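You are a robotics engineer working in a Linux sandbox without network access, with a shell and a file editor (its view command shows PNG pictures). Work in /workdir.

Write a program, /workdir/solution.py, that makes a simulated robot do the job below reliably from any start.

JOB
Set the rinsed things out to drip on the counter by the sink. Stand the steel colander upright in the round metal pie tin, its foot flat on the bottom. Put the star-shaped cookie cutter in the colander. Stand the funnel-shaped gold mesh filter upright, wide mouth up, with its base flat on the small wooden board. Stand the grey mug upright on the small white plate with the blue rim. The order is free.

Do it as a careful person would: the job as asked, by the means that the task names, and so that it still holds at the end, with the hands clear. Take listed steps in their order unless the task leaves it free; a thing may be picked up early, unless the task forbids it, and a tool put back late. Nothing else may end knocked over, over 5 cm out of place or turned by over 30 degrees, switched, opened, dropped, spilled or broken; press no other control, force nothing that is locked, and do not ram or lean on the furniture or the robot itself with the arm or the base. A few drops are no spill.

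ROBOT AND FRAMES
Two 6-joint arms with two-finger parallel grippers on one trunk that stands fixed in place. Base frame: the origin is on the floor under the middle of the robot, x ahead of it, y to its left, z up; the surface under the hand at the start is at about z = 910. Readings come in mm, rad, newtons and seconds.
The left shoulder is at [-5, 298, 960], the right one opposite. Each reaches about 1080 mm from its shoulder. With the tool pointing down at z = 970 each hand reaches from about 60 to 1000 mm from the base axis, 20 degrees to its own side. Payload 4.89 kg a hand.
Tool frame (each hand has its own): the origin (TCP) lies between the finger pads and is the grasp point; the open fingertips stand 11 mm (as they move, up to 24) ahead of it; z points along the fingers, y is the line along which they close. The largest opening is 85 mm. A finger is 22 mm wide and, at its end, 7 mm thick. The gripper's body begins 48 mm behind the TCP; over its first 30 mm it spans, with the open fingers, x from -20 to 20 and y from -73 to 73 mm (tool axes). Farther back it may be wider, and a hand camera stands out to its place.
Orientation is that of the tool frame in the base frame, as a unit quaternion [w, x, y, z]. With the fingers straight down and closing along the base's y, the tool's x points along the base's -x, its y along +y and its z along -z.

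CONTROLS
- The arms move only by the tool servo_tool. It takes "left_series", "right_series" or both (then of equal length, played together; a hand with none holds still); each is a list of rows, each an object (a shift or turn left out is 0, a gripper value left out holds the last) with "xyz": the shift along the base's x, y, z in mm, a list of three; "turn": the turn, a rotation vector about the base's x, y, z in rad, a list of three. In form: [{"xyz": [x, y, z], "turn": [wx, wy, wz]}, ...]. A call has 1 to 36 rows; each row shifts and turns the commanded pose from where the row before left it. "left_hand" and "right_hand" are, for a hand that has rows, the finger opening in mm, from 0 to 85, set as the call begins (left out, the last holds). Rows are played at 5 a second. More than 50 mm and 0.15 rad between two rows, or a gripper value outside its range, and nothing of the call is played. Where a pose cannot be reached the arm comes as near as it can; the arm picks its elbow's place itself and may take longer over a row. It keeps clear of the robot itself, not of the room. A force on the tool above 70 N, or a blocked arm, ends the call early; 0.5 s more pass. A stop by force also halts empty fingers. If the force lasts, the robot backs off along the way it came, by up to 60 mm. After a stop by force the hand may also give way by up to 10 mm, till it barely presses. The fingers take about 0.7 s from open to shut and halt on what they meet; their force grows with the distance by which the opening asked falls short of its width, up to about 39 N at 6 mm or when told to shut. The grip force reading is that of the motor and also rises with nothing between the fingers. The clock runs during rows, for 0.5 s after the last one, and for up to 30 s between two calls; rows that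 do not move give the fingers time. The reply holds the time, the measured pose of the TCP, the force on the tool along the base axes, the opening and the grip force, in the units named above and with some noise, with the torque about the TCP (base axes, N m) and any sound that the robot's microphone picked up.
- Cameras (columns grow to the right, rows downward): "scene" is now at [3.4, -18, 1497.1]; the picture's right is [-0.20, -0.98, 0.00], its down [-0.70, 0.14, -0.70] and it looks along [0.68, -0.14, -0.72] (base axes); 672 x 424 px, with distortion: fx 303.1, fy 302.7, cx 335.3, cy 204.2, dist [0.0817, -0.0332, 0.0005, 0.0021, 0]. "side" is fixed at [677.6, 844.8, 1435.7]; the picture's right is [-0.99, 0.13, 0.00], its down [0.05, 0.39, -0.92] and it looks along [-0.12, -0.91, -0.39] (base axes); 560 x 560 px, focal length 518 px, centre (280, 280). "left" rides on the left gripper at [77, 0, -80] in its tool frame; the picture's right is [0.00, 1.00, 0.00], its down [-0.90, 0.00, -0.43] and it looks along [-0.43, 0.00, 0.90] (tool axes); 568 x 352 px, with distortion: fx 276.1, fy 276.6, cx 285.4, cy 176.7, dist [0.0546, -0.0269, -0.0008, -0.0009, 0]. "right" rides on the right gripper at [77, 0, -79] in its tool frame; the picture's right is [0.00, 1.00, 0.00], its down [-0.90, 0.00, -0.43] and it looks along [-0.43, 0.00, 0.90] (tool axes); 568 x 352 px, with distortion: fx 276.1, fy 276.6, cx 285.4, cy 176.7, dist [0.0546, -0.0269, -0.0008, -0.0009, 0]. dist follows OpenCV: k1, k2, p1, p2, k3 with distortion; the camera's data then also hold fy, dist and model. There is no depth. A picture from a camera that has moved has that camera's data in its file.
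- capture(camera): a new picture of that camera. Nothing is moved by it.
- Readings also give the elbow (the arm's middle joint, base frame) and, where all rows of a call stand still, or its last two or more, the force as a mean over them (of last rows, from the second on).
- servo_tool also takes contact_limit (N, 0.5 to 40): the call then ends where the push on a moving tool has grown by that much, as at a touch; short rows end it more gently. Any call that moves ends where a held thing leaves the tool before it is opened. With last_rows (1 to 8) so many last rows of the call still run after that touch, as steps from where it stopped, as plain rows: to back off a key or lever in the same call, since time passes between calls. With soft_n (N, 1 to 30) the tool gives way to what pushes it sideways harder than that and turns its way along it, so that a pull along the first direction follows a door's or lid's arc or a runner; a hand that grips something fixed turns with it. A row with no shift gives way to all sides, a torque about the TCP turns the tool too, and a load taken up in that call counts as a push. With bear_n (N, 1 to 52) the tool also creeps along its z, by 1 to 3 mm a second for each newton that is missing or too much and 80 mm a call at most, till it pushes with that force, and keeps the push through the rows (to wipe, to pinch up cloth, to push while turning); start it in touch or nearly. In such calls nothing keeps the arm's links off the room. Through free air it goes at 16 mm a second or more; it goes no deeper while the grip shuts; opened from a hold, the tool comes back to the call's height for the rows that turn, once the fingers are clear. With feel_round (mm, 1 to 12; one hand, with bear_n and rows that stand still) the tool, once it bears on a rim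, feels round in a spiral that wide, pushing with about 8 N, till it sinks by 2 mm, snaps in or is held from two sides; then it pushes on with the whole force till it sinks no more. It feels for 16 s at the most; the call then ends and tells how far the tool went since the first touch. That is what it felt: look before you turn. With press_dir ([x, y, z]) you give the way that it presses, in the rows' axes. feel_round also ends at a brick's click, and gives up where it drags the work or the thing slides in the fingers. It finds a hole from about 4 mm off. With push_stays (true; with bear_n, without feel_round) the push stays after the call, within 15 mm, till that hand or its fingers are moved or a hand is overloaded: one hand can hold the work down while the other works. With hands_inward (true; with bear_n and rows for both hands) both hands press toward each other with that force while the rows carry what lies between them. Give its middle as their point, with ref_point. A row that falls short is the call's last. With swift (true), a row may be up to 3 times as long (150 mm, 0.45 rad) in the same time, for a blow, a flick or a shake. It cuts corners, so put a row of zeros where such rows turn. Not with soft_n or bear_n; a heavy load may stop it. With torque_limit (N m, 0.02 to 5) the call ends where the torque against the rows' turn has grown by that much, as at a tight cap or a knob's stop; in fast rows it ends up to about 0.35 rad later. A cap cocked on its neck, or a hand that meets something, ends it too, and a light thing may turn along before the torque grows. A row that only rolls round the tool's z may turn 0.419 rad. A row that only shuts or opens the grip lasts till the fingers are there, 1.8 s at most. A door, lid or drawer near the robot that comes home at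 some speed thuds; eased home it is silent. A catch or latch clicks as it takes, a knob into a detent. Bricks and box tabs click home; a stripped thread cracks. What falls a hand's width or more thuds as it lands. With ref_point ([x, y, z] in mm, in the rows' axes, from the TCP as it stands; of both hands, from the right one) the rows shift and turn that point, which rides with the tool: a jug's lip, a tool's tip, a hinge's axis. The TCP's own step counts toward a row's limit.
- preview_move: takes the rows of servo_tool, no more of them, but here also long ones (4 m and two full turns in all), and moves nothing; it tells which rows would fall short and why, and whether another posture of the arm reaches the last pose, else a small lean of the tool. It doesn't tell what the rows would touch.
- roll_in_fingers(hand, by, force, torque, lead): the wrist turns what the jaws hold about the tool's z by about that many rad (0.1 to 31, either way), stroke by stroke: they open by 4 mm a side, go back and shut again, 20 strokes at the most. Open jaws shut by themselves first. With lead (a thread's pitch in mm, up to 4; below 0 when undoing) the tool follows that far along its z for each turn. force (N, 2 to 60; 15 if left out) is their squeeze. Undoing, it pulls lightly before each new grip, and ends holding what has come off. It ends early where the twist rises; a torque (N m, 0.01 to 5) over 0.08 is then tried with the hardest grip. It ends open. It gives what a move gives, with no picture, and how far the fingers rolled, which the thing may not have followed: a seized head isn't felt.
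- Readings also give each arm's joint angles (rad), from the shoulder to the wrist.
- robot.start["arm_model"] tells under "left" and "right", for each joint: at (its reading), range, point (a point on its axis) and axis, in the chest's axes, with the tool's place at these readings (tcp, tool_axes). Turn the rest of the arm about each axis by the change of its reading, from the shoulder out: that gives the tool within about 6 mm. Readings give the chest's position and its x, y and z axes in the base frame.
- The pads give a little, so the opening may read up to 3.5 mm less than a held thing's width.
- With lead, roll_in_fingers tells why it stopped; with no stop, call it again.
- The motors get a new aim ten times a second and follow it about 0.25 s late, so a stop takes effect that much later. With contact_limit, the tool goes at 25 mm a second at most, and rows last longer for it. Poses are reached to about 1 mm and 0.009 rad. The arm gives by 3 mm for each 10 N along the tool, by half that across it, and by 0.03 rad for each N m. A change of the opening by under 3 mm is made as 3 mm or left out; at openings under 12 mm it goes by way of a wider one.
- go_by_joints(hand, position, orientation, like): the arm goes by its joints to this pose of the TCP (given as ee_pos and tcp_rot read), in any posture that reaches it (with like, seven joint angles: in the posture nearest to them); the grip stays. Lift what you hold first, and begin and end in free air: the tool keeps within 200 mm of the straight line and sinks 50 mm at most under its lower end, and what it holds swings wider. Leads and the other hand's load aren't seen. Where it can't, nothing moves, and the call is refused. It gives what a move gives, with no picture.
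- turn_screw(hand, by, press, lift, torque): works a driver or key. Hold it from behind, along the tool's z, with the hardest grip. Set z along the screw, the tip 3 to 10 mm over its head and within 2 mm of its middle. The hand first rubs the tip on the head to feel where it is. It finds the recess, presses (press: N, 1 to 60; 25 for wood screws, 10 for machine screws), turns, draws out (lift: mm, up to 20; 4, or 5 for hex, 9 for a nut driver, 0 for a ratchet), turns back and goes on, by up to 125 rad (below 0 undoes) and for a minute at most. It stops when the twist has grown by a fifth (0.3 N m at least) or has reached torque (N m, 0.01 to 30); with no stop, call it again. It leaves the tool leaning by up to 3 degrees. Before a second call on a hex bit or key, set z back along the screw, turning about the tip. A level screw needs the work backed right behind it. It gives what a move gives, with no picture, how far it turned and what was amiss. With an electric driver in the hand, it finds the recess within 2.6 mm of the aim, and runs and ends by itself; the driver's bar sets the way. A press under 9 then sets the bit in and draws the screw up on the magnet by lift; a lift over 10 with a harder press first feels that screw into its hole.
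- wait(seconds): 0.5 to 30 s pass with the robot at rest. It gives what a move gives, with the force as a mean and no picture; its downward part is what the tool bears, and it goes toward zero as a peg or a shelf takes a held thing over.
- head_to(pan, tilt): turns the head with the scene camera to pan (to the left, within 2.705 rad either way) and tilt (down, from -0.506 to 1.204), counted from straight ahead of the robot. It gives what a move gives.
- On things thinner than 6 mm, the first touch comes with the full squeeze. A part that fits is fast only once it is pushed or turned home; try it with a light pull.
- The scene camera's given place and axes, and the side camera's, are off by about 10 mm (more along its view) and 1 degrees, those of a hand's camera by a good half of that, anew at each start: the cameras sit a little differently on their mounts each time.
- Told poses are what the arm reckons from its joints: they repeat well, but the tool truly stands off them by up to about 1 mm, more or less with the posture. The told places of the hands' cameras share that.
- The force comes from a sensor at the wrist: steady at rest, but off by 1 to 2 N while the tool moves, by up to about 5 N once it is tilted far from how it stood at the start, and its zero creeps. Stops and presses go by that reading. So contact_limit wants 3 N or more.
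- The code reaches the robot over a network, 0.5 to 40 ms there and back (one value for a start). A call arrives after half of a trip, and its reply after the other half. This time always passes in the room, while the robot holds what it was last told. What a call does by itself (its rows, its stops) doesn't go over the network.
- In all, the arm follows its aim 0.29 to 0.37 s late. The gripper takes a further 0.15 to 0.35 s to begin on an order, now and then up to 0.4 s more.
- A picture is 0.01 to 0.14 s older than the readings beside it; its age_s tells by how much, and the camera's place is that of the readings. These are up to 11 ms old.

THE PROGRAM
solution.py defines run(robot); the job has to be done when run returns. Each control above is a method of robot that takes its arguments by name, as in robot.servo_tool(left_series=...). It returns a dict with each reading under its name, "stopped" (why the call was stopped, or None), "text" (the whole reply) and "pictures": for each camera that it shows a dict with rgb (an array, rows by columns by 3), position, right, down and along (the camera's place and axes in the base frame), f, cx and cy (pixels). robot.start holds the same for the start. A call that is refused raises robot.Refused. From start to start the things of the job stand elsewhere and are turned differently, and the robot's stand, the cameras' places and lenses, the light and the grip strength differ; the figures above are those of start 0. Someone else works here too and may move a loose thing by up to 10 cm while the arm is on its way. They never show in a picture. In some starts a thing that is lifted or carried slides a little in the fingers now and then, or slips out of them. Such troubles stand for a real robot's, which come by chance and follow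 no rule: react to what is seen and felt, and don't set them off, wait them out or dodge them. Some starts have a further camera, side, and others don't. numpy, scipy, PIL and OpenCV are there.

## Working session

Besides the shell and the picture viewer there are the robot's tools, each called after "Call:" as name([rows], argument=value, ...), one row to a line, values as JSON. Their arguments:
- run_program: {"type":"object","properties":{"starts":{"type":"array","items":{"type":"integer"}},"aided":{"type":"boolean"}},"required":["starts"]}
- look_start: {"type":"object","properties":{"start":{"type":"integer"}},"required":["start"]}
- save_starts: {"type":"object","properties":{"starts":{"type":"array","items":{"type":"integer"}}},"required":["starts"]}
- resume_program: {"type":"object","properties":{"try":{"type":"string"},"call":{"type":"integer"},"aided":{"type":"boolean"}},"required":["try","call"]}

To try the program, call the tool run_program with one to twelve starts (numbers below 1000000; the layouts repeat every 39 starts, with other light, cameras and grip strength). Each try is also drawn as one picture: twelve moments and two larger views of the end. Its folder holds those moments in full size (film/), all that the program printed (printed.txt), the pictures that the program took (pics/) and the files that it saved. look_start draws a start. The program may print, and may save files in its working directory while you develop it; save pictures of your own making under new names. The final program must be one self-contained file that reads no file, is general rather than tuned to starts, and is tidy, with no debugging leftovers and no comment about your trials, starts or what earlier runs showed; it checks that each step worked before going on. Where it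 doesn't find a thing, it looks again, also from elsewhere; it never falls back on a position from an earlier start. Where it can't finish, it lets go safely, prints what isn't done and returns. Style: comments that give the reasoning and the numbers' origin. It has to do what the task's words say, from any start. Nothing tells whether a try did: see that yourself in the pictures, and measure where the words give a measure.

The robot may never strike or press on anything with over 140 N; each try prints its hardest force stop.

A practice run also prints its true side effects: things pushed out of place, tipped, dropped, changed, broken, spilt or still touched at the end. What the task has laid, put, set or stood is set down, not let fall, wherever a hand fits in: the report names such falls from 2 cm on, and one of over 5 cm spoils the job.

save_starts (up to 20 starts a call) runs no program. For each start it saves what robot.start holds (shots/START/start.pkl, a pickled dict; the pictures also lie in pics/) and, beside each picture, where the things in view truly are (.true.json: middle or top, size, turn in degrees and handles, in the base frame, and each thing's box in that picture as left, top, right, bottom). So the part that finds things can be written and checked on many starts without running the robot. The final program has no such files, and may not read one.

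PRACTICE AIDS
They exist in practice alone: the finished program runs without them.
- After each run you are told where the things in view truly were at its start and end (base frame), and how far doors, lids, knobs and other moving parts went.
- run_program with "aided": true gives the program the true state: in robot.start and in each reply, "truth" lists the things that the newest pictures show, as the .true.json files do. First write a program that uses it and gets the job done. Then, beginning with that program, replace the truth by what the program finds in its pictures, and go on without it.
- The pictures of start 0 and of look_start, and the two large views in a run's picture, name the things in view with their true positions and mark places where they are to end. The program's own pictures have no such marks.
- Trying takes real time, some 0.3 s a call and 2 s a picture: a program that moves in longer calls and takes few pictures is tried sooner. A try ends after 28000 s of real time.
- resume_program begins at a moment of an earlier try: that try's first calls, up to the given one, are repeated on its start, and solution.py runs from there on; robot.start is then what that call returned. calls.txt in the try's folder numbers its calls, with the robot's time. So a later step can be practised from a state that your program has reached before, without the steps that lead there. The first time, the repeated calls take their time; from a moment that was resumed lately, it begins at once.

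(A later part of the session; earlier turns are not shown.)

```bash
cd /workdir/dev/parts; cat p0_head.py p1_arm.py p2_world.py
```

```text
"""Set the rinsed things out to drip.

The program finds the kitchen and the seven things by fitting their known
outlines to pictures, then moves four of them: it pinches each one, carries it
low and upright, sets it down by touch and looks at the result.

Units are mm, rad, N and s, in the robot's base frame unless a name says
otherwise.  The sizes of things and furniture were measured in pictures; where
they stand is found anew in every run.
"""
import contextlib
import itertools
from dataclasses import dataclass, field, replace
from functools import cached_property

import cv2
import numpy as np
from scipy import ndimage
from scipy.sparse.csgraph import dijkstra
from scipy.spatial.distance import cdist
from scipy.spatial.transform import Rotation

UP = np.array([0.0, 0.0, 1.0])
rad = np.radians


class Trouble(Exception):
    """A step did not work out; the message says what was seen or felt."""


class NoRoom(Trouble):
    """No clear way was found, so nothing was moved."""


# ---------------------------------------------------------------- geometry

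def unit(v):
    return v / np.maximum(np.linalg.norm(v, axis=-1, keepdims=True), 1e-9)


def dot(a, b):
    return (a * b).sum(-1)


def level(angle):
    """Level unit vector(s) that point this way."""
    return np.stack([np.cos(angle), np.sin(angle), np.zeros_like(angle, float)], -1)


def turn(vector):
    """Rotation matrices of rotation vectors, in any batch shape."""
    vector = np.asarray(vector, float)
    return Rotation.from_rotvec(vector.reshape(-1, 3)).as_matrix().reshape(vector.shape + (3,))


def yawed(angle):
    return turn(np.multiply.outer(angle, UP))


def turn_between(start, end):
    return Rotation.from_matrix(end @ start.T).as_rotvec()


def pose(place=(0, 0, 0), axes=np.eye(3)):
    """4 x 4 pose(s) from place(s) and axes."""
    place, axes = np.asarray(place, float), np.asarray(axes, float)
    out = np.zeros(np.broadcast_shapes(place.shape[:-1], axes.shape[:-2]) + (4, 4))
    out[..., :3, :3], out[..., :3, 3], out[..., 3, 3] = axes, place, 1
    return out


def apply(frame, points):
    """Points given in a frame, in its parent's axes; frames may come as a batch."""
    return points @ np.swapaxes(frame[..., :3, :3], -1, -2) + frame[..., None, :3, 3]


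def shifted(frame, by):
    return pose(frame[..., :3, 3] + by, frame[..., :3, :3])


def apart(a, b):
    """The distance and the angle between two poses."""
    return np.linalg.norm(a[:3, 3] - b[:3, 3]), np.linalg.norm(turn_between(a[:3, :3], b[:3, :3]))


def heading(frame):
    return np.arctan2(frame[1, 0], frame[0, 0])


def lean(frame):
    """Angle between a frame's z and the vertical."""
    return np.arccos(np.clip(frame[..., 2, 2], -1, 1))


inv = np.linalg.inv


# ---------------------------------------------------------------- the arms
# Lengths are read off robot.start["arm_model"]: the first axis stands at
# (60, +-420), the shoulder at z = 960; upper arm 425, forearm 392, then the
# wrist's steps of 134 (inward), 100 and 242 (to the TCP).

INWARD = {"left": -1.0, "right": 1.0}
# The joints are kept off the ends of their ranges, and off the stretched elbow and
# the flat wrist, where small steps of the tool need large steps of the joints.
JOINT_USE = np.array([[-1.7, 1.7], [-1.0, 1.7], [0.35, 2.6],
                      [-0.9, 4.5], [0.45, 2.69], [-2.98, 2.98]])
# An idle arm waits folded before its own shoulder, fingers down, 200 mm over the counter.
PARKED = np.array([-0.25, -0.68, 2.07, 1.39, 1.571, 0.0])
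FULL_OPEN = 85.0
PADS = 24                    # so many of the hand's balls cover the pads
CAMERA_PLACE = np.array([77.0, 0.0, -80.0])
CAMERA_AXES = np.array([[0, -0.903, -0.43], [1, 0, 0], [0, -0.43, 0.903]])


def shoulder(hand):
    return np.array([60.0, -420.0 * INWARD[hand], 960.0])


def joints_for(hand, tool):
    """Joint angles for tool pose(s), elbow up; an elbow angle of 0 means out of reach."""
    side, x, y, z = INWARD[hand], tool[..., :3, 0], tool[..., :3, 1], tool[..., :3, 2]
    wrist = tool[..., :3, 3] - 242 * z - shoulder(hand)
    radius = np.maximum(np.hypot(wrist[..., 0], wrist[..., 1]), 134)
    pan = np.arctan2(wrist[..., 1], wrist[..., 0]) - side * np.arcsin(134 / radius)
    ahead, across = level(pan), level(pan + np.pi / 2)
    step = unit(np.cross(z, across))
    far, high = dot(wrist - 100 * step, ahead), (wrist - 100 * step)[..., 2]
    elbow = np.arccos(np.clip((far**2 + high**2 - 425**2 - 392**2) / (2 * 425 * 392), -1, 1))
    lift = np.arctan2(far, high) - np.arctan2(392 * np.sin(elbow), 425 + 392 * np.cos(elbow))
    pitch = lift + elbow - np.arctan2(-step[..., 2], dot(step, ahead))
    swing = np.arccos(np.clip(side * dot(z, across), -1, 1))
    roll = side * np.arctan2(dot(y, step), -dot(x, step))
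    return np.stack([side * pan, lift, elbow, pitch, swing, roll], -1)


def arm_at(hand, joints):
    """Tool pose(s) and the links, as (from, to, radius, number of balls), at these angles."""
    side = INWARD[hand]
    pan, lift, elbow, pitch, swing, roll = (joints[..., i, None] for i in range(6))
    ahead, inward = level(side * pan[..., 0]), side * level(side * pan[..., 0] + np.pi / 2)
    base = shoulder(hand) + 0 * ahead
    knee = base + 425 * (np.sin(lift) * ahead + np.cos(lift) * UP)
    cuff = knee + 392 * (np.sin(lift + elbow) * ahead + np.cos(lift + elbow) * UP)
    dip = lift + elbow - pitch
    step = np.cos(dip) * ahead - np.sin(dip) * UP
    z = np.cos(swing) * inward - np.sin(swing) * (np.sin(dip) * ahead + np.cos(dip) * UP)
    x = -np.cos(roll) * step + side * np.sin(roll) * np.cross(step, z)
    wrist = cuff + 134 * inward + 100 * step
    # Radii as seen in pictures of the arm, a little ample so that the balls
    # also cover the edges of the flat end caps.
    links = [(base + 138 * inward, knee + 138 * inward, 62, 6),
             (knee + 165 * inward, knee, 72, 3),
             (knee, cuff, 50, 9),
             (cuff - 15 * inward, cuff + 134 * inward, 54, 4),
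             (wrist - 128 * step, wrist - 50 * step, 54, 3),
             (wrist - 28 * z, wrist + 20 * z, 54, 2),
             (wrist + 55 * z, wrist + 140 * z, 44, 4)]
    return pose(wrist + 242 * z, np.stack([x, np.cross(z, x), z], -1)), links


def fingertip(width):
    """How far the fingertips stand ahead of the TCP: 11 mm open, 24 shut, on 57.5 mm links."""
    return np.sqrt(57.5**2 - (width / 2 - 5.7)**2) - 33.0


def hand_balls(width):
    """Balls (x, y, z, radius) in the tool frame: PADS for the pads, then linkage and camera."""
    tip, half, shut = fingertip(width), width / 2, 1 - width / FULL_OPEN
    balls = [(x, s * (half + 4), tip - back, 4.5)
             for s in (-1, 1) for x in (-7.5, 0, 7.5) for back in (3.5, 13, 23, 33)]
    for s, t in itertools.product((-1, 1), repeat=2):
        balls += [(5 * t, s * (half + 11), tip - 32, 7),
                  (14 * t, s * (half + 7.5), tip - 45, 6),
                  (6 * t, s * (half + 24), tip - 50, 10),
                  (9 * t, s * (half / 2 + 10), tip / 2 - 62, 13),
                  (4 * t, s * (half / 2 + 40), -63 + 17 * shut, 14),
                  (4 * t, s * (60 - 6 * shut), -86 + 20 * shut, 16)]
    balls += [(0, 0, -92, 40), (50, 0, -100, 16)]
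    balls += [(x, y, z, 20) for x, z in ((74, -94), (92, -88)) for y in (-12, 12)]
    return np.array(balls, float)


def arm_balls(hand, joints, width):
    """Tool pose(s), and centres and radii of balls that cover the hand and then the arm."""
    tool, links = arm_at(hand, joints)
    gripper = hand_balls(width)
    centres, radii = [apply(tool, gripper[:, :3])], [gripper[:, 3]]
    for start, end, radius, count in links:
        centres.append(np.linspace(start, end, count, axis=-2))
        radii.append(np.full(count, radius))
    return tool, np.concatenate(centres, -2), np.concatenate(radii)


# ---------------------------------------------------------------- the kitchen and the things
# The kitchen's own frame lies on the floor under the counter's inner corner:
# x toward the back wall, y along the counter toward the sink.

COUNTER, LEDGE = 910.0, 921.0       # heights of the counter and of the sink's ledge
SINK = (50, 588, 770, 1600)         # the ledge's outline: x from, to, y from, to
BASINS = (75, 475, 790, 1600)
WALL = 612.0                        # face of the backsplash


def box(x0, x1, y0, y1, z0, z1, origin=(0, 0, 0), angle=0.0, rounded=0.0):
    """(pose, half sizes, edge radius) of a box with these limits in a frame that may be turned."""
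    low, high = np.array([x0, y0, z0], float), np.array([x1, y1, z1], float)
    return pose(origin, yawed(angle)) @ pose((low + high) / 2), (high - low) / 2, rounded


WORKTOPS = [box(0, 640, -640, 2200, 0, COUNTER), box(-750, 0, -640, 0, 0, COUNTER),
            box(*SINK, 800, LEDGE)]
FURNITURE = [
    box(WALL, 900, -640, 2200, 0, 2400),                          # wall with switches
    box(308, 640, -10, 716, 1303, 2200),                          # wall cabinet
    box(286, 640, -10, 700, 1330, 2200),                          # its doors
    box(255, 640, -10, 700, 1560, 2200),                          # their handles
    box(-20, 400, -430, 10, 1303, 2200, (310, -6, 0), rad(-45)),  # corner cabinet
    box(-750, 30, -640, -285, 1303, 2200),                        # cabinets of the side wall
    box(-5, 340, -480, 8, COUNTER, 1186, (304, -14, 0), rad(-45)),  # microwave
    box(-45, 0, -480, -270, 940, 1170, (304, -14, 0), rad(-45)),  # its handle and dials
    box(565, 640, -50, 20, COUNTER, 1100),                        # its plug and lead
    box(555, 640, 740, 1700, 1120, 2200),                         # curtains
    box(488, 556, 998, 1360, LEDGE, 1008),                        # taps
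    box(-20, 215, -18, 18, 1085, 1228, (523, 1174, 0), rad(-135)),  # spout
    box(-20, 20, -20, 20, LEDGE, 1100, (523, 1174, 0)),           # its foot
    box(-17, 17, -17, 17, 900, 1040, (522, 976, 0), rounded=16),  # sprayer
]
# The robot's mast with the head, and the deck that carries the arms (base frame).
TRUNK = [box(-150, 70, -95, 95, 0, 1600), box(-250, 200, -560, 560, 0, 800)]


def box_gap(frame, half, rounded, points):
    """Distance of points from a box, below 0 inside it."""
    out = np.abs((points - frame[:3, 3]) @ frame[:3, :3]) - half + rounded
    return np.linalg.norm(np.maximum(out, 0), axis=-1) + np.minimum(out.max(-1), 0) - rounded


def ring(radius, height, count=72, oval=0.0):
    """Points round a level circle; with oval, so much longer along x and shorter along y."""
    angle = np.arange(count) * 2 * np.pi / count
    return level(angle) * [radius + oval, radius - oval, 0] + height * UP


def chain(corners, step):
    """Points at most a step apart along a line through these corners."""
    corners = np.asarray(corners, float)
    legs = [np.linspace(a, b, int(np.ceil(np.linalg.norm(b - a) / step)), endpoint=False)
            for a, b in zip(corners, corners[1:])]
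    return np.vstack(legs + [corners[-1:]])


@dataclass(eq=False)
class Thing:
    """A loose thing.  Its frame lies in the middle of its foot, with x toward a handle."""
    name: str
    profile: list            # (radius, height) along the middle of its wall, out from the axis
    wall: float              # half the wall's thickness
    floor: float             # height of its inner bottom
    handles: np.ndarray = field(default_factory=lambda: np.empty((0, 3)))
    handle_radius: float = 0.0
    pose: np.ndarray = None

    @property
    def place(self):
        return self.pose[:3, 3]

    @property
    def stance(self):
        return np.r_[self.place, heading(self.pose)]

    @property
    def radius(self):
        return max(r for r, _ in self.profile) + self.wall

    @property
    def height(self):
        return max(z for _, z in self.profile) + self.wall

    @property
    def side(self):
        """The profile from the foot's edge up."""
        return np.array(self.profile[2 if self.name == "colander" else 1:], float)

    @property
    def foot(self):
        return self.side[0, 0]

    def standing(self, height):
        """Its pose if it stood upright where it is, at this height."""
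        return pose(np.r_[self.place[:2], height], yawed(heading(self.pose)))

    def hides(self, points, eye):
        """Whether its own wall lies between these points and an eye, all in its own frame."""
        rays = points + np.arange(9, 260, 3.0)[:, None, None] * unit(eye - points)
        radii, heights = self.side.T
        inside = np.hypot(rays[..., 0], rays[..., 1]) < np.interp(rays[..., 2], heights, radii) - 1
        low = rays[..., 2] < heights[-1] - 2
        return ((inside[1:] != inside[:-1]) & low[1:] & low[:-1]).any(0)

    def covers(self, places, radius=None):
        """Whether places lie over the thing, or within this radius of its axis."""
        return np.linalg.norm((places - self.place)[..., :2], axis=-1) < (radius or self.radius)

    def hull(self):
        """Points on its wall, 18 mm apart at most, in its own frame."""
        return np.vstack([ring(r, z, int(r / 2.8) + 4) for r, z in chain(self.profile[1:], 18)])

    @cached_property
    def balls(self):
        hull = self.hull()
        return (np.vstack([hull, self.handles]),
                np.r_[[self.wall] * len(hull), [self.handle_radius] * len(self.handles)])

    def body_gap(self, local):
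        flat = np.stack([np.hypot(local[:, 0], local[:, 1]), local[:, 2]], -1)[:, None]
        corners = np.array(self.profile, float)
        start, leg = corners[:-1], np.diff(corners, axis=0)
        along = np.clip(dot(flat - start, leg) / dot(leg, leg), 0, 1)
        return np.linalg.norm(flat - start - along[..., None] * leg, axis=-1).min(-1) - self.wall

    def gap(self, points):
        """Distance of points (n x 3) from the thing."""
        local = apply(inv(self.pose), points)
        gap = self.body_gap(local)
        for centre in self.handles:
            gap = np.minimum(gap, np.linalg.norm(local - centre, axis=-1) - self.handle_radius)
        return gap


class Board(Thing):
    HALF = np.array([60.0, 120.0, 6.0])

    def hull(self):
        return np.array(list(itertools.product((-1, 1), (-1, 1), (0, 2)))) * self.HALF

    def covers(self, places, radius=None):
        return (np.abs((places - self.place) @ self.pose[:3, :2]) < self.HALF[:2]).all(-1)

    def body_gap(self, local):
        return box_gap(pose(6 * UP), self.HALF, 0, local)


COLANDER_LOOP = np.array([(111, -36, 120), (140, -31, 121), (147.5, -22, 121),
                          (147.5, 22, 121), (140, 31, 121), (111, 36, 120)], float)
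MUG_LOOP = np.array([(39, 0, 80.2), (54, 0, 81), (63, 0, 78.3), (69.4, 0, 69), (69.6, 0, 43),
                     (65.5, 0, 32.5), (57, 0, 27.5), (39, 0, 22.5)])


def make_things():
    loop = chain(COLANDER_LOOP, 14)
    things = [
        Thing("colander", [(0, 21), (54, 21), (60, 1.5), (54, 21.1), (76, 37), (92, 58),
                           (103, 84), (113, 121), (118.5, 123.5)], 1.5, 22.5,
              np.vstack([loop, -loop * [1, 1, -1]]), 5.0),
        Thing("pie tin", [(0, 2.3), (70, 2.3), (90, 16), (108, 31.5)], 2.3, 4.6),
        Thing("cutter", [(0, 19), (29.5, 19), (29.5, 1)], 1.0, 0.0),
        Thing("filter", [(0, 1), (22, 1), (54.5, 68)], 1.0, 2.0),
        Board("board", [(0, 6), (128, 6)], 6.0, 12.0),
        Thing("mug", [(0, 2), (36, 2), (37.7, 93)], 2.0, 6.0, chain(MUG_LOOP, 14), 7.5),
        Thing("plate", [(0, 4), (50, 4), (84, 13.5)], 3.5, 7.6),
    ]
    return {thing.name: thing for thing in things}


# What goes where, and what else a thing may come to stand on if it slips out of the fingers.
GOALS = {"cutter": "colander", "colander": "pie tin", "filter": "board", "mug": "plate"}
HOLDERS = {"cutter": ("colander", "pie tin", "board", "plate"), "colander": ("pie tin",),
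           "filter": ("board", "plate"), "mug": ("plate",)}


# How far a thing may sink in the fingers between two looks.  The colander's weight levers
# the pinch open, and the cutter is hidden by the pads.
SAG = {"colander": 16.0, "cutter": 16.0, "filter": 8.0, "mug": 8.0}


@dataclass
class Grip:
    tool: np.ndarray         # in the thing's frame
    opening: float           # on the way in and out
    closed: float            # about what the fingers will read
    way_in: float            # the fingers come and go along their own axis, this far
    awkward: float           # a cost, in mm of gap that it would be worth to avoid it


class Load:
    """A thing with the hand and the grip that take it."""

    def __init__(self, thing, hand, grip):
        self.thing, self.hand, self.grip = thing, hand, grip
        self.in_hand = inv(grip.tool)        # its pose in the tool frame, as last seen
        self.sag = SAG[thing.name]
        self.sight = None                    # the last picture of it, and its pose then
        self.trail = []                      # the stances that it has come by since it was lifted

    def tool_at(self, stance):
        """The tool pose(s) that hold it upright at stance(s): x, y, z of its foot, and yaw."""
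        return pose(stance[..., :3], yawed(stance[..., 3])) @ inv(self.in_hand)


class World:
    """Where everything is believed to be, and how much room an arm has in it."""
    FAR = 60.0               # gaps are not told apart beyond this

    def __init__(self):
        self.kitchen = None
        self.surveyed = False
        self.things = make_things()
        self.arms = {}       # hand: (joint angles, opening)

    def known(self):
        return [thing for thing in self.things.values() if thing.pose is not None]

    def holder(self, thing, place):
        """What a thing at this place is in or on, if not on the worktop."""
        under = [other for other in self.holders(thing) if other.covers(place)
                 and 0.6 * other.floor - 1 < place[2] - other.place[2] < other.floor + 15]
        return max(under, key=lambda other: other.place[2] + other.floor, default=None)

    def riders(self, thing):
        return [other for other in self.known() if self.holder(other, other.place) is thing]

    def move(self, thing, to):
        """Give a thing a new pose; what it holds goes along."""
        for rider in self.riders(thing):
            rider.pose = to @ inv(thing.pose) @ rider.pose
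        thing.pose = to

    def holders(self, thing):
        return [self.things[name] for name in HOLDERS.get(thing.name, ())
                if self.things[name].pose is not None]

    def levels(self, thing):
        """(holder, height, area of the kitchen) for all that a thing may stand on."""
        found = [(None, COUNTER, (0, WALL, -640, SINK[2])), (None, LEDGE, SINK)]
        for other in self.holders(thing):
            x, y, _ = self.in_kitchen(other.place)
            found.append((other, other.place[2] + other.floor,
                          np.array([x, x, y, y]) + other.radius * np.array([-1, 1, -1, 1])))
        return found

    def free_for(self, thing, places, holder):
        """Where the middle of a thing can be: on its holder, or beside the other things."""
        if holder:
            return holder.covers(places)
        free = ~self.over(BASINS, places, -20)
        for other in self.known():
            if other is not thing and thing not in self.holders(other):
                free &= ~other.covers(places, other.foot)
        return free

    def in_kitchen(self, points):
        return (points - self.kitchen[:3, 3]) @ self.kitchen[:3, :3]

    def over(self, area, points, margin=0.0):
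        x, y, _ = np.moveaxis(self.in_kitchen(points), -1, 0)
        return ((x > area[0] - margin) & (x < area[1] + margin)
                & (y > area[2] - margin) & (y < area[3] + margin))

    def ground(self, points):
        return np.where(self.over(SINK, points), LEDGE, COUNTER)

    def room(self, hand, joints, width, load=None, at=(), alone=False, but=()):
        """The smallest gap round the arm and its load, for a batch of joint angles.

        at names the things that the hand is working at: the pads and the load may touch
        them and the worktop, and the rest of the gripper may come 8 mm nearer to them.
        alone takes the other arm as parked, which it will be when this one moves.  The things
        in but are left out.
        """
        tool, centres, radii = arm_balls(hand, joints, width)
        index, gripper = np.arange(len(radii)), len(hand_balls(width))
        allowance = np.select([index < PADS, index < gripper], [self.FAR, 8.0], 0.0)
        if load:
            points, sizes = load.thing.balls
            sunk = apply(tool @ load.in_hand, points) - load.sag * UP
            centres = np.concatenate([centres, sunk], -2)
            radii, allowance = np.r_[radii, sizes], np.r_[allowance, 0 * sizes + self.FAR]
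        gaps = np.full(centres.shape[:2], self.FAR)

        def meet(low, high, gap_of, allowed=0.0):
            pad = radii[:, None] + self.FAR
            near = ((centres > low - pad) & (centres < high + pad)).all(-1)
            less = np.broadcast_to(radii - allowed, gaps.shape)[near]
            gaps[near] = np.minimum(gaps[near], gap_of(centres[near]) - less)

        def meet_box(frame, half, rounded=0.0, **how):
            span = np.abs(frame[:3, :3]) @ half
            meet(frame[:3, 3] - span, frame[:3, 3] + span,
                 lambda points: box_gap(frame, half, rounded, points), **how)

        for frame, *size in WORKTOPS:
            meet_box(self.kitchen @ frame, *size, allowed=allowance * bool(at))
        for frame, *size in FURNITURE:
            # From the first pictures alone the kitchen may be 12 mm off.
            meet_box(self.kitchen @ frame, *size, allowed=0 if self.surveyed else -12)
        for part in TRUNK:
            meet_box(*part)
        carried = [load.thing, *self.riders(load.thing)] if load else []
        for thing in self.known():
            if thing not in (*carried, *but):
                points = apply(thing.pose, thing.balls[0])
                meet(points.min(0), points.max(0), thing.gap, allowance * (thing.name in at))
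        if not self.surveyed:
            # Till the things have been looked for, keep above the tallest one: the colander in the tin.
            meet_box(self.kitchen @ WORKTOPS[0][0], WORKTOPS[0][1] + 130 * UP)
        for other, (angles, opening) in self.arms.items():
            if other != hand:
                angles = PARKED if alone else angles
                _, theirs, sizes = arm_balls(other, angles, opening)
                theirs, sizes = theirs[sizes > 12], sizes[sizes > 12] + 25
                theirs, sizes = np.vstack([theirs, arm_at(other, angles)[0][:3, 3]]), np.r_[sizes, 70]
                meet((theirs - sizes[:, None]).min(0), (theirs + sizes[:, None]).max(0),
                     lambda points: (cdist(points, theirs) - sizes).min(-1))
        # The ends of the joints' use count as walls too, at 500 mm a rad.
        return np.minimum(gaps.min(-1), 10 + 500 * spare(joints))


def spare(joints):
    """How far the joints are inside their range of use."""
    return np.minimum(joints - JOINT_USE[:, 0], JOINT_USE[:, 1] - joints).min(-1)
```

```bash
cd /workdir/dev/parts; cat p3_see.py p4_find.py
```

```text
# ---------------------------------------------------------------- pictures and outlines
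# Everything is found by its edges, in logarithmic channels: their steps do not
# change with the brightness or the colour cast of a camera.

LIGHT, WARMTH = 0, 1


@dataclass
class Outline:
    """Points on edges, in the frame of what they belong to."""
    points: np.ndarray
    along: np.ndarray        # the way that the edge runs
    across: np.ndarray       # the way across it
    channel: np.ndarray
    rise: np.ndarray         # +1 or -1 if the channel rises or falls that way, 0 if either
    aside: np.ndarray        # for tubes: their flanks are seen this far beside the points

    def __add__(self, other):
        return Outline(*(np.concatenate(pair) for pair in zip(vars(self).values(), vars(other).values())))

    def __getitem__(self, which):
        return Outline(*(part[which] for part in vars(self).values()))

    def moved(self, frame):
        return replace(self, points=apply(frame, self.points), along=self.along @ frame[:3, :3].T,
                       across=self.across @ frame[:3, :3].T)


def edge(points, channel=LIGHT, rise=0, aside=0.0, face=UP):
    """An outline through these points; across is to its right, seen from the face's side."""
    along = unit(np.gradient(points, axis=0))
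    same = np.ones(len(points), int)
    return Outline(points, along, unit(np.cross(along, face)),
                   same * channel, same * rise, same * float(aside))


def sides(corners, step, **kind):
    """Straight edges between corners, without the corners themselves."""
    legs = [edge(chain([a, b], step)[1:-1], **kind) for a, b in zip(corners, corners[1:])]
    return sum(legs[1:], legs[0])


def tube(points, radius):
    return edge(points, aside=radius) + edge(points, aside=-radius)


def pad_outline(width):
    """The light grey flanks of the two pads, which face the hand camera (tool frame)."""
    x, front, back, parts = 11.0, fingertip(width) - 2.9, fingertip(width) - 37.9, []
    for s in (-1, 1):
        inner, outer = s * (width / 2 + 1.3), s * (width / 2 + 6.6)
        how = dict(step=1.2, face=np.array([s, 0.0, 0.0]))
        parts += [sides([(x, outer, front - 11), (x, outer, back), (x, inner, back),
                         (x, inner, front)], rise=1, **how),
                  sides([(x, inner, front), (x, outer, front)], **how)]
    return sum(parts[1:], parts[0])


class View:
    """One picture.  mount is the correction to the told camera pose, shared by its camera."""

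    def __init__(self, picture, mount, tool=None, width=None):
        axes = np.array([picture["right"], picture["down"], picture["along"]], float).T
        self.told = pose(picture["position"], Rotation.from_matrix(axes).as_matrix())
        self.mount, self.tool, self.width = mount, tool, width
        self.focal = np.array([picture["f"], picture.get("fy", picture["f"])])
        self.middle = np.array([picture["cx"], picture["cy"]])
        self.lens = picture.get("dist", np.zeros(5))
        rgb = cv2.GaussianBlur(np.asarray(picture["rgb"], np.float32), (0, 0), 0.7)
        # The added floor keeps the grain of dark parts from looking like edges.
        rgb += 3 + 0.2 * np.median(rgb)
        warmth = np.log((rgb[..., 0] + rgb[..., 1]) / (2 * rgb[..., 2]))
        self.channels = np.dstack([np.log(rgb.mean(-1)), warmth - np.median(warmth)])
        self.slopes = [slopes(self.channels[..., c], 0.7) for c in (LIGHT, WARMTH)]
        self.grain = np.array([np.median(np.linalg.norm(s, axis=-1)) for s in self.slopes])
        self.size = np.array(rgb.shape[1::-1])
        self.blocked = np.zeros(rgb.shape[:2], np.uint8)

    @property
    def pose(self):
        return self.told @ self.mount.pose

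    def pixels(self, seen):
        """Pixels of points in camera axes; far off the picture for what the lens cannot see."""
        flat = seen[..., :2] / np.maximum(seen[..., 2:], 1e-3)
        x, y = flat[..., 0], flat[..., 1]
        k1, k2, p1, p2, k3 = self.lens
        r2 = np.minimum(x * x + y * y, 2.0)
        grow = 1 + r2 * (k1 + r2 * (k2 + r2 * k3))
        skew = np.where(r2 < 2.0, 2 * (p1 * y + p2 * x), 0)
        bent = flat * (grow + skew)[..., None] + r2[..., None] * [p2, p1]
        return np.clip(bent * self.focal + self.middle, -3000, 3000).astype(np.float32)

    def project(self, points):
        return self.pixels((points - self.pose[:3, 3]) @ self.pose[:3, :3])

    def paint_balls(self, mask, centres, radii):
        seen = apply(inv(self.pose), centres)
        sphere = np.vstack([ring(np.cos(a), np.sin(a), 10) for a in (-1.1, -0.4, 0.4, 1.1)])
        for centre, radius in zip(seen, radii):
            if centre[2] > radius:
                self.paint_hull(mask, centre + 1.1 * radius * sphere)

    def paint_hull(self, mask, seen):
        seen = seen[seen[:, 2] > 5]
        if len(seen) > 2:
            cv2.fillConvexPoly(mask, cv2.convexHull(self.pixels(seen).astype(np.int32)), 1)

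    def trace(self, outline, frame):
        """An outline in this picture: pixels, edge normals, and the points in camera axes."""
        local = inv(self.pose) @ frame
        seen = apply(local, outline.points)
        pixels = self.pixels(seen)
        run, over = (self.pixels(apply(local, outline.points + way)) - pixels
                     for way in (outline.along, outline.across))
        normal = unit(run[..., ::-1] * [1, -1])
        normal *= np.where(dot(normal, over) < 0, -1, 1)[..., None]
        scale = self.focal[0] / np.maximum(seen[..., 2], 1e-3)
        return pixels + normal * (outline.aside * scale)[..., None], normal, seen

    def open_at(self, pixels, mask):
        inside = ((pixels > 3) & (pixels < self.size - 4)).all(-1)
        return inside & (sample(mask, pixels, cv2.INTER_NEAREST) == 0)

    def support(self, outline, pixels, normal):
        """From -1 to 1: how well the picture bears an edge out at these pixels; clutter gives 0."""
        warm = outline.channel == WARMTH
        slope = np.where(warm[:, None], *(sample(self.slopes[c], pixels) for c in (WARMTH, LIGHT)))
        rise, total = dot(slope, normal), dot(slope, slope)
        full = total + (2 * self.grain[outline.channel] + FAINT)**2
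        return np.where(outline.rise == 0, 2 * rise**2 - total,
                        outline.rise * rise * np.abs(rise)) / full

    def match(self, outline, frame, mask):
        """Summed support for an outline at a pose (or batch), and how many points were seen."""
        pixels, normal, _ = self.trace(outline, frame)
        seen = self.open_at(pixels, mask)
        return (self.support(outline, pixels, normal) * seen).sum(-1), seen.sum(-1)


# Edges count once they are steeper than the grain and than 1 % a pixel.
FAINT = 0.01


def slopes(image, blur):
    image = cv2.GaussianBlur(image, (0, 0), blur)
    return np.dstack([cv2.Sobel(image, cv2.CV_32F, 1, 0), cv2.Sobel(image, cv2.CV_32F, 0, 1)]) / 8


def sample(image, pixels, how=cv2.INTER_LINEAR):
    maps = np.asarray(pixels, np.float32).reshape(-1, pixels.shape[-2], 2)
    values = cv2.remap(image, maps, None, how, borderMode=cv2.BORDER_REPLICATE)
    return values.reshape(pixels.shape[:-1] + image.shape[2:])


@dataclass(eq=False)
class Unknown:
    """A pose to be fitted, with how far each of x, y, z and the three turns may stray."""
    pose: np.ndarray
    spread: tuple = (0,) * 6

    def __post_init__(self):
        self.prior = self.pose.copy()


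@dataclass
class Sighting:
    view: View
    what: Unknown
    outline: Outline
    mask: np.ndarray


def nearest_edges(sighting, reach):
    """Offsets (mm) from an outline to the best edges within reach, with their derivatives."""
    view, outline = sighting.view, sighting.outline
    pixels, normal, seen = view.trace(outline, sighting.what.pose)
    keep = view.open_at(pixels, sighting.mask)
    if not keep.any():
        return None
    outline, pixels, normal, seen = outline[keep], pixels[keep], normal[keep], seen[keep]
    scale = view.focal[0] / seen[:, 2]
    steps = np.linspace(-1, 1, 33)[:, None]
    span = np.clip(reach * scale, 1.5, 14)
    probes = pixels + (steps * span)[..., None] * normal
    rise = np.where(outline.channel == WARMTH,
                    *(dot(sample(view.slopes[c], probes), normal) for c in (WARMTH, LIGHT)))
    rise = np.where(outline.rise == 0, np.abs(rise), rise * outline.rise)
    support = view.support(outline, probes, normal)
    peak = (rise[1:-1] >= rise[2:]) & (rise[1:-1] > rise[:-2])
    merit = (np.maximum(support, 0) * np.sqrt(np.abs(rise)) * np.exp(-1.5 * steps**2))[1:-1] * peak
    best, each = merit.argmax(0) + 1, np.arange(len(pixels))
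    offset = steps[best, 0] * span / scale
    # An edge is good to half a pixel, and the outlines to about 0.7 mm.
    weight = np.maximum(support[best, each], 0) * (merit.max(0) > 0) / (0.5 + (0.5 / scale)**2)
    push = np.c_[normal, -dot(normal, seen[:, :2]) / seen[:, 2]]
    own = push @ (inv(view.pose) @ sighting.what.pose)[:3, :3]
    return (offset, weight, np.c_[own, np.cross(outline.points, own)],
            -np.c_[push, np.cross(seen, push)])


def fit(sightings, free, reaches=(5, 4, 3, 2.5, 2, 2)):
    """Move the free poses (things, kitchen, camera mounts) till the outlines lie on edges."""
    slot = {unknown: np.arange(6) + 6 * i for i, unknown in enumerate(free)}
    firmness = 1 / np.maximum(np.concatenate([u.spread for u in free]), 1e-6)**2
    for reach in reaches:
        strayed = [inv(u.prior) @ u.pose for u in free]
        matrix = np.diag(firmness)
        vector = -firmness * np.concatenate(
            [np.r_[s[:3, 3], turn_between(np.eye(3), s[:3, :3])] for s in strayed])
        for sighting in sightings:
            found = nearest_edges(sighting, reach)
            if found is None:
                continue
            offset, weight, by_pose, by_mount = found
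            # Errors along one outline hang together: it counts as 30 points at most.
            weight = weight / (1 + (2 * offset / reach)**2) * min(1, 30 / len(offset))
            rows = np.zeros((len(offset), len(vector)))
            for unknown, part in ((sighting.what, by_pose), (sighting.view.mount, by_mount)):
                if unknown in slot:
                    rows[:, slot[unknown]] = part
            matrix += rows.T @ (rows * weight[:, None])
            vector += rows.T @ (weight * offset)
        step = np.linalg.solve(matrix, vector)
        for unknown in free:
            move = step[slot[unknown]]
            unknown.pose = unknown.pose @ pose(move[:3], turn(move[3:]))


def fit_mount(view):
    """Find how a hand camera sits on its mount from where its picture shows the pads."""
    outline, clear = pad_outline(view.width), 0 * view.blocked
    # The camera may sit 12 mm to a side and, more along its view, 24 mm ahead or back.
    sideways, ahead = np.arange(-12, 12.1, 0.8), np.arange(-24, 24.1, 1.5)
    shifts = np.array(list(itertools.product(sideways, sideways, ahead)))
    trials = shifted(view.tool, -shifts @ view.pose[:3, :3].T)
    scores = np.concatenate([view.match(outline[::2], part, clear)[0]
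                             for part in np.array_split(trials, 8)])
    view.mount.pose = view.mount.pose @ pose(shifts[scores.argmax()])
    fit([Sighting(view, Unknown(view.tool), outline, clear)], [view.mount],
        (1.5, 1.5, 1.2, 1, 1, 1))
    total, count = view.match(outline, view.tool, clear)
    return total / max(count, 1)


class Chart:
    """Pictures laid on level planes over an area, in which outlines are searched."""

    def __init__(self, views, mask_of, frame, area, step=2.0):
        self.views, self.mask_of, self.frame, self.step = views, mask_of, frame, step
        x, y = np.meshgrid(np.arange(*area[:2], step), np.arange(*area[2:], step))
        self.places = np.dstack([x, y, 0 * x]) @ frame[:3, :3].T + frame[:3, 3]
        self.layers = {}

    def layer(self, height, channel):
        """Summed over the views: edge directions, edge directions up to their sign, cover."""
        if (height, channel) not in self.layers:
            total = np.zeros((5,) + self.places.shape[:2], np.float32)
            for view in self.views:
                pixels = view.project(self.places + height * UP)
                seen = view.open_at(pixels, self.mask_of(view, height))
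                if seen.sum() < 100:
                    continue
                zoom = np.linalg.norm(np.gradient(pixels, axis=1), axis=-1)
                image = cv2.GaussianBlur(view.channels[..., channel], (0, 0),
                                         max(0.3, 0.4 * np.median(zoom[seen])))
                x, y = np.moveaxis(slopes(sample(image, pixels), 1.0), -1, 0)
                steep = np.hypot(x, y)
                full = steep**2 + (2 * np.median(steep[seen]) + FAINT)**2
                trust = seen * np.minimum(zoom / 1.5, 1)**2       # far pictures count less
                total += np.array([x * steep, y * steep, x * x - y * y, 2 * x * y, full]) * trust / full
            self.layers[height, channel] = total
        return self.layers[height, channel]

    def search(self, outline, ground, yaws):
        """For each yaw and place the score of the outline, standing at that height."""
        rows, columns = self.places.shape[:2]
        scores = np.zeros((len(yaws), rows, columns), np.float32)
        for score, yaw in zip(scores, yaws):
            cover = np.full_like(score, 0.5 * len(outline.points))   # little seen, little trust
            across = outline.across @ yawed(yaw).T
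            points = outline.points @ yawed(yaw).T + across * outline.aside[:, None]
            for (x, y, z), (u, v, _), channel, rise in zip(points, across, outline.channel,
                                                           outline.rise):
                i, j = round(y / self.step), round(x / self.step)
                if abs(i) >= rows or abs(j) >= columns:
                    continue
                into = np.s_[max(-i, 0):rows - max(i, 0), max(-j, 0):columns - max(j, 0)]
                part = self.layer(ground + round(z), channel)[
                    :, max(i, 0):rows + min(i, 0), max(j, 0):columns + min(j, 0)]
                if rise:
                    score[into] += float(rise * u) * part[0] + float(rise * v) * part[1]
                else:
                    score[into] += float(u * u - v * v) * part[2] + float(2 * u * v) * part[3]
                cover[into] += part[4]
            score /= cover
        return scores

    def peaks(self, scores, ground, yaws, count=1):
        """(score, pose) of the highest peaks of these scores that lie 20 mm apart."""
        top = scores.max(0)
        cells = np.argwhere((top > 0) & (top == ndimage.maximum_filter(top, round(40 / self.step))))
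        return [(top[i, j], pose(self.places[i, j] + ground * UP,
                                 self.frame[:3, :3] @ yawed(yaws[scores[:, i, j].argmax()])))
                for i, j in sorted(cells, key=lambda cell: -top[tuple(cell)])[:count]]


def trust(sighting):
    """Near pictures count more."""
    return min(330 / apart(sighting.view.pose, sighting.what.pose)[0], 1)**4


def credit(sightings, change=np.eye(4)):
    """From 0 to 1: how well the pictures bear an outline out, after each of these changes."""
    total, count = 0.0, 0.15 * len(sightings[0].outline.points)      # little seen, little credit
    for sighting in sightings:
        support, seen = sighting.view.match(sighting.outline, sighting.what.pose @ change,
                                            sighting.mask)
        total, count = total + trust(sighting) * support, count + trust(sighting) * seen
    return total / count


def changes(*ranges):
    """All poses with x, y, z and the three turns taken from these six lists."""
    grid = np.array(list(itertools.product(*ranges)), float)
    return pose(grid[:, :3], turn(grid[:, 3:]))


def settle(sightings, trials):
    """Take the best of these changes to what is sighted, then fit it; returns its credit."""
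    what = sightings[0].what
    what.pose = what.pose @ trials[credit(sightings, trials).argmax()]
    what.prior = what.pose
    fit(sightings, [what], (3, 2.5, 2, 2))
    return credit(sightings)


def darkness(sightings):
    """How much darker the cutter's inside is than its surroundings, on three quarters of them."""
    best = 0.0
    for sighting in sightings:
        view, frame = sighting.view, sighting.what.pose
        inside, around = (view.project(apply(frame, points))
                          for points in (ring(6, 12, 12), ring(46, 4, 24)))
        seen = view.open_at(around, sighting.mask)
        if view.open_at(inside, sighting.mask).all() and seen.sum() > 12:
            light = view.channels[..., LIGHT]
            best = max(best, np.percentile(sample(light, around)[seen], 25)
                       - sample(light, inside).mean())
    return best


def line(start, end, rise, step=20):
    return sides([start, end], step, rise=rise)


def star(height):
    radii = np.where(np.arange(11) % 2, 14.0, 29.5)
    return level(np.arange(11) * np.pi / 5) * radii[:, None] + height * UP


# Edges as they lie in pictures averaged in each frame; rise tells which side is lighter.
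KITCHEN_OUTLINE = sum([
    line((1, 0, 909), (1, 1500, 909), -1, 50),         # dark seam along the counter's front
    line((7, 0, 909), (7, 1500, 909), 1, 50),
    line((-220, 2, 915), (-10, 2, 915), -1),           # the same round the corner
    line((50, 800, 915), (50, 1500, 915), 1, 30),      # outside of the sink
    line((80, 764, 923), (560, 764, 923), -1),
    line((93, 820, 915), (93, 1160, 915), -1),         # first basin
    line((100, 809, 917), (455, 809, 917), 1),
    line((458, 820, 911), (458, 1160, 911), 1),
    line((100, 1154, 911), (455, 1154, 911), -1),
    line((100, 1206, 923), (455, 1206, 923), 1),       # second basin
    line((605, 0, 915), (605, 700, 915), 1, 30),       # foot of the backsplash
    line((101, -222, 924), (299, -24, 924), 1, 12),    # front of the microwave
], edge(ring(39.4, 735, 24) + [275.4, 982, 0], rise=1))   # drain
BOARD_TOP = np.array([(1, 1, 1), (-1, 1, 1), (-1, -1, 1), (1, -1, 1), (1, 1, 1)]) * [61, 121, 8]
OUTLINES = {     # in the order of search: the plainest first, since what is found masks the rest
    "colander": edge(ring(112.6, 120.8), rise=1) + edge(ring(119.3, 125.3)),
    "plate": edge(ring(84.1, 16.1, 48), WARMTH, 1) + edge(ring(78.2, 14.1, 48), WARMTH, -1),
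    "filter": edge(ring(56, 67.5, 48), WARMTH, -1) + edge(ring(54.6, 69, 48)),
    "pie tin": edge(ring(109.6, 31.7)),
    "board": sides(BOARD_TOP, 10, channel=WARMTH, rise=-1),
    "mug": edge(ring(35.2, 97, 36), rise=1) + edge(ring(40, 96.5, 36)),
    "cutter": sides(star(20.5), 4) + sides(star(0.5), 6) + edge(ring(32, 5, 40), rise=1),
}
# Midway between the credit of true places and that of the best false ones.
CREDIBLE = {"colander": 0.4, "plate": 0.45, "filter": 0.45, "pie tin": 0.42, "board": 0.55,
            "mug": 0.38, "cutter": 0.22}
# Outlines that are not round are tried in these yaws; handles are looked for afterwards.
YAWS = {"board": rad(np.arange(0, 180, 4)), "cutter": rad(np.arange(0, 72, 8))}
_loop = chain(COLANDER_LOOP, 4)[3:-3]
MUG_HANDLE = chain(MUG_LOOP, 5)[2:-2]
HANDLES = {"colander": tube(_loop, 2.0) + tube(_loop * [-1, 1, 1], 2.0),
           "mug": tube(MUG_HANDLE, 5.7)}


# From close by a rim may be seen edge on; the flanks and the bottom then carry the fit.
CLOSE_RINGS = {
    "colander": edge(ring(112.7, 121, 120)) + edge(ring(119.3, 125.5, 120)) + edge(ring(58.5, 23, 24)),
    "filter": (edge(ring(54.5, 69, 48)) + edge(ring(55.9, 67.2, 48), WARMTH, -1)
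               + edge(ring(22.8, 0, 24), WARMTH, -1)),
    "mug": edge(ring(37.2, 0.5, 30)),
}


def flanks(eye, profile, **kind):
    """Where the sight lines from an eye graze a round wall with this profile."""
    radius, height = chain(profile, 4).T
    flare = np.gradient(radius) / np.gradient(height)
    cosine = (radius + flare * (eye[2] - height)) / np.hypot(*eye[:2])
    parts = []
    for side in (-1, 1):
        out = level(np.arctan2(eye[1], eye[0]) + side * np.arccos(np.clip(cosine, -1, 1)))
        part = edge(out * radius[:, None] + np.outer(height, UP), **kind)
        parts.append(replace(part, along=unit(out * flare[:, None] + UP),
                             across=unit(out - np.outer(flare, UP)))[np.abs(cosine) < 0.97])
    return parts[0] + parts[1]


def tube_flanks(eye, points, radius):
    """Where the sight lines from an eye graze a tube through these points."""
    middle = edge(points)
    out = unit(np.cross(middle.along, points - eye))
    return (replace(middle, points=points + radius * out, across=out)
            + replace(middle, points=points - radius * out, across=-out))


def close_outline(thing, frame, view):
    """The edges that a thing at this pose shows to a near camera."""
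    if thing.name not in CLOSE_RINGS:
        return OUTLINES[thing.name]
    eye, outline = (inv(frame) @ view.pose)[:3, 3], CLOSE_RINGS[thing.name]
    if thing.name == "mug":
        lip = tube_flanks(eye, ring(37.6, 94.4, 72), 2.4)      # its underside is part of the wall
        outline = outline + lip[lip.across[:, 2] > -0.3] + tube_flanks(eye, MUG_HANDLE, 5.7)
    outline = outline[~thing.hides(outline.points, eye)]
    if thing.name == "mug":
        return outline + flanks(eye, [(38.1, 8), (40.0, 92)])
    if thing.name == "filter":
        return outline + flanks(eye, [(24.5, 3), (54.3, 65)], channel=WARMTH, rise=-1)
    return outline + flanks(eye, [(88.3, 36), (95.6, 54), (102.2, 72), (108.3, 90), (113.7, 108)])



# The inside of the colander, which is dotted with holes.
BOWL = np.vstack([ring(r, z, int(1.5 * r) + 1) for r, z in
                  chain([(0, 19), (52, 19), (76, 38), (91, 58), (102, 84), (111, 116)], 4)])


def track_holes(colander, before, was, view, guesses):
    """(share of holes that agree, pose) of the colander, from an earlier picture and its pose then.

    The hand that holds it sees too little of its outline to tell a slide from a sag.
    """
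    old, new = (np.uint8(127 + 127 * np.tanh(2 * (light - cv2.GaussianBlur(light, (0, 0), 8))))
                for light in (before.channels[..., LIGHT], view.channels[..., LIGHT]))
    mask = cv2.dilate(before.blocked | view.blocked, np.ones((11, 11)))
    points = BOWL[before.open_at(before.project(apply(was, BOWL)), mask)
                  & ~colander.hides(BOWL, (inv(was) @ before.pose)[:3, 3])]
    if len(points) < 100:
        return 0.0, None
    corner = sample(cv2.cornerMinEigenVal(old, 7), before.project(apply(was, points)))
    points = points[corner > np.percentile(corner, 75)]
    matrix = np.array([[view.focal[0], 0, view.middle[0]], [0, view.focal[1], view.middle[1]], [0, 0, 1]])
    best = 0.0, None
    for where in guesses:
        for levels in (3, 1):
            pixels = cv2.calcOpticalFlowPyrLK(
                old, new, before.project(apply(was, points)), view.project(apply(where, points)),
                winSize=(21, 21), maxLevel=levels, flags=cv2.OPTFLOW_USE_INITIAL_FLOW)[0]
            solved, twist, shift, agreeing = cv2.solvePnPRansac(
                points, pixels, matrix, np.array(view.lens), reprojectionError=1.5, iterationsCount=200)
            if solved:
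                where = view.pose @ pose(shift.ravel(), turn(twist.ravel()))
        if solved and len(agreeing) / len(points) > best[0]:
            best = len(agreeing) / len(points), where
        if best[0] > 0.5:
            break
    return best
```

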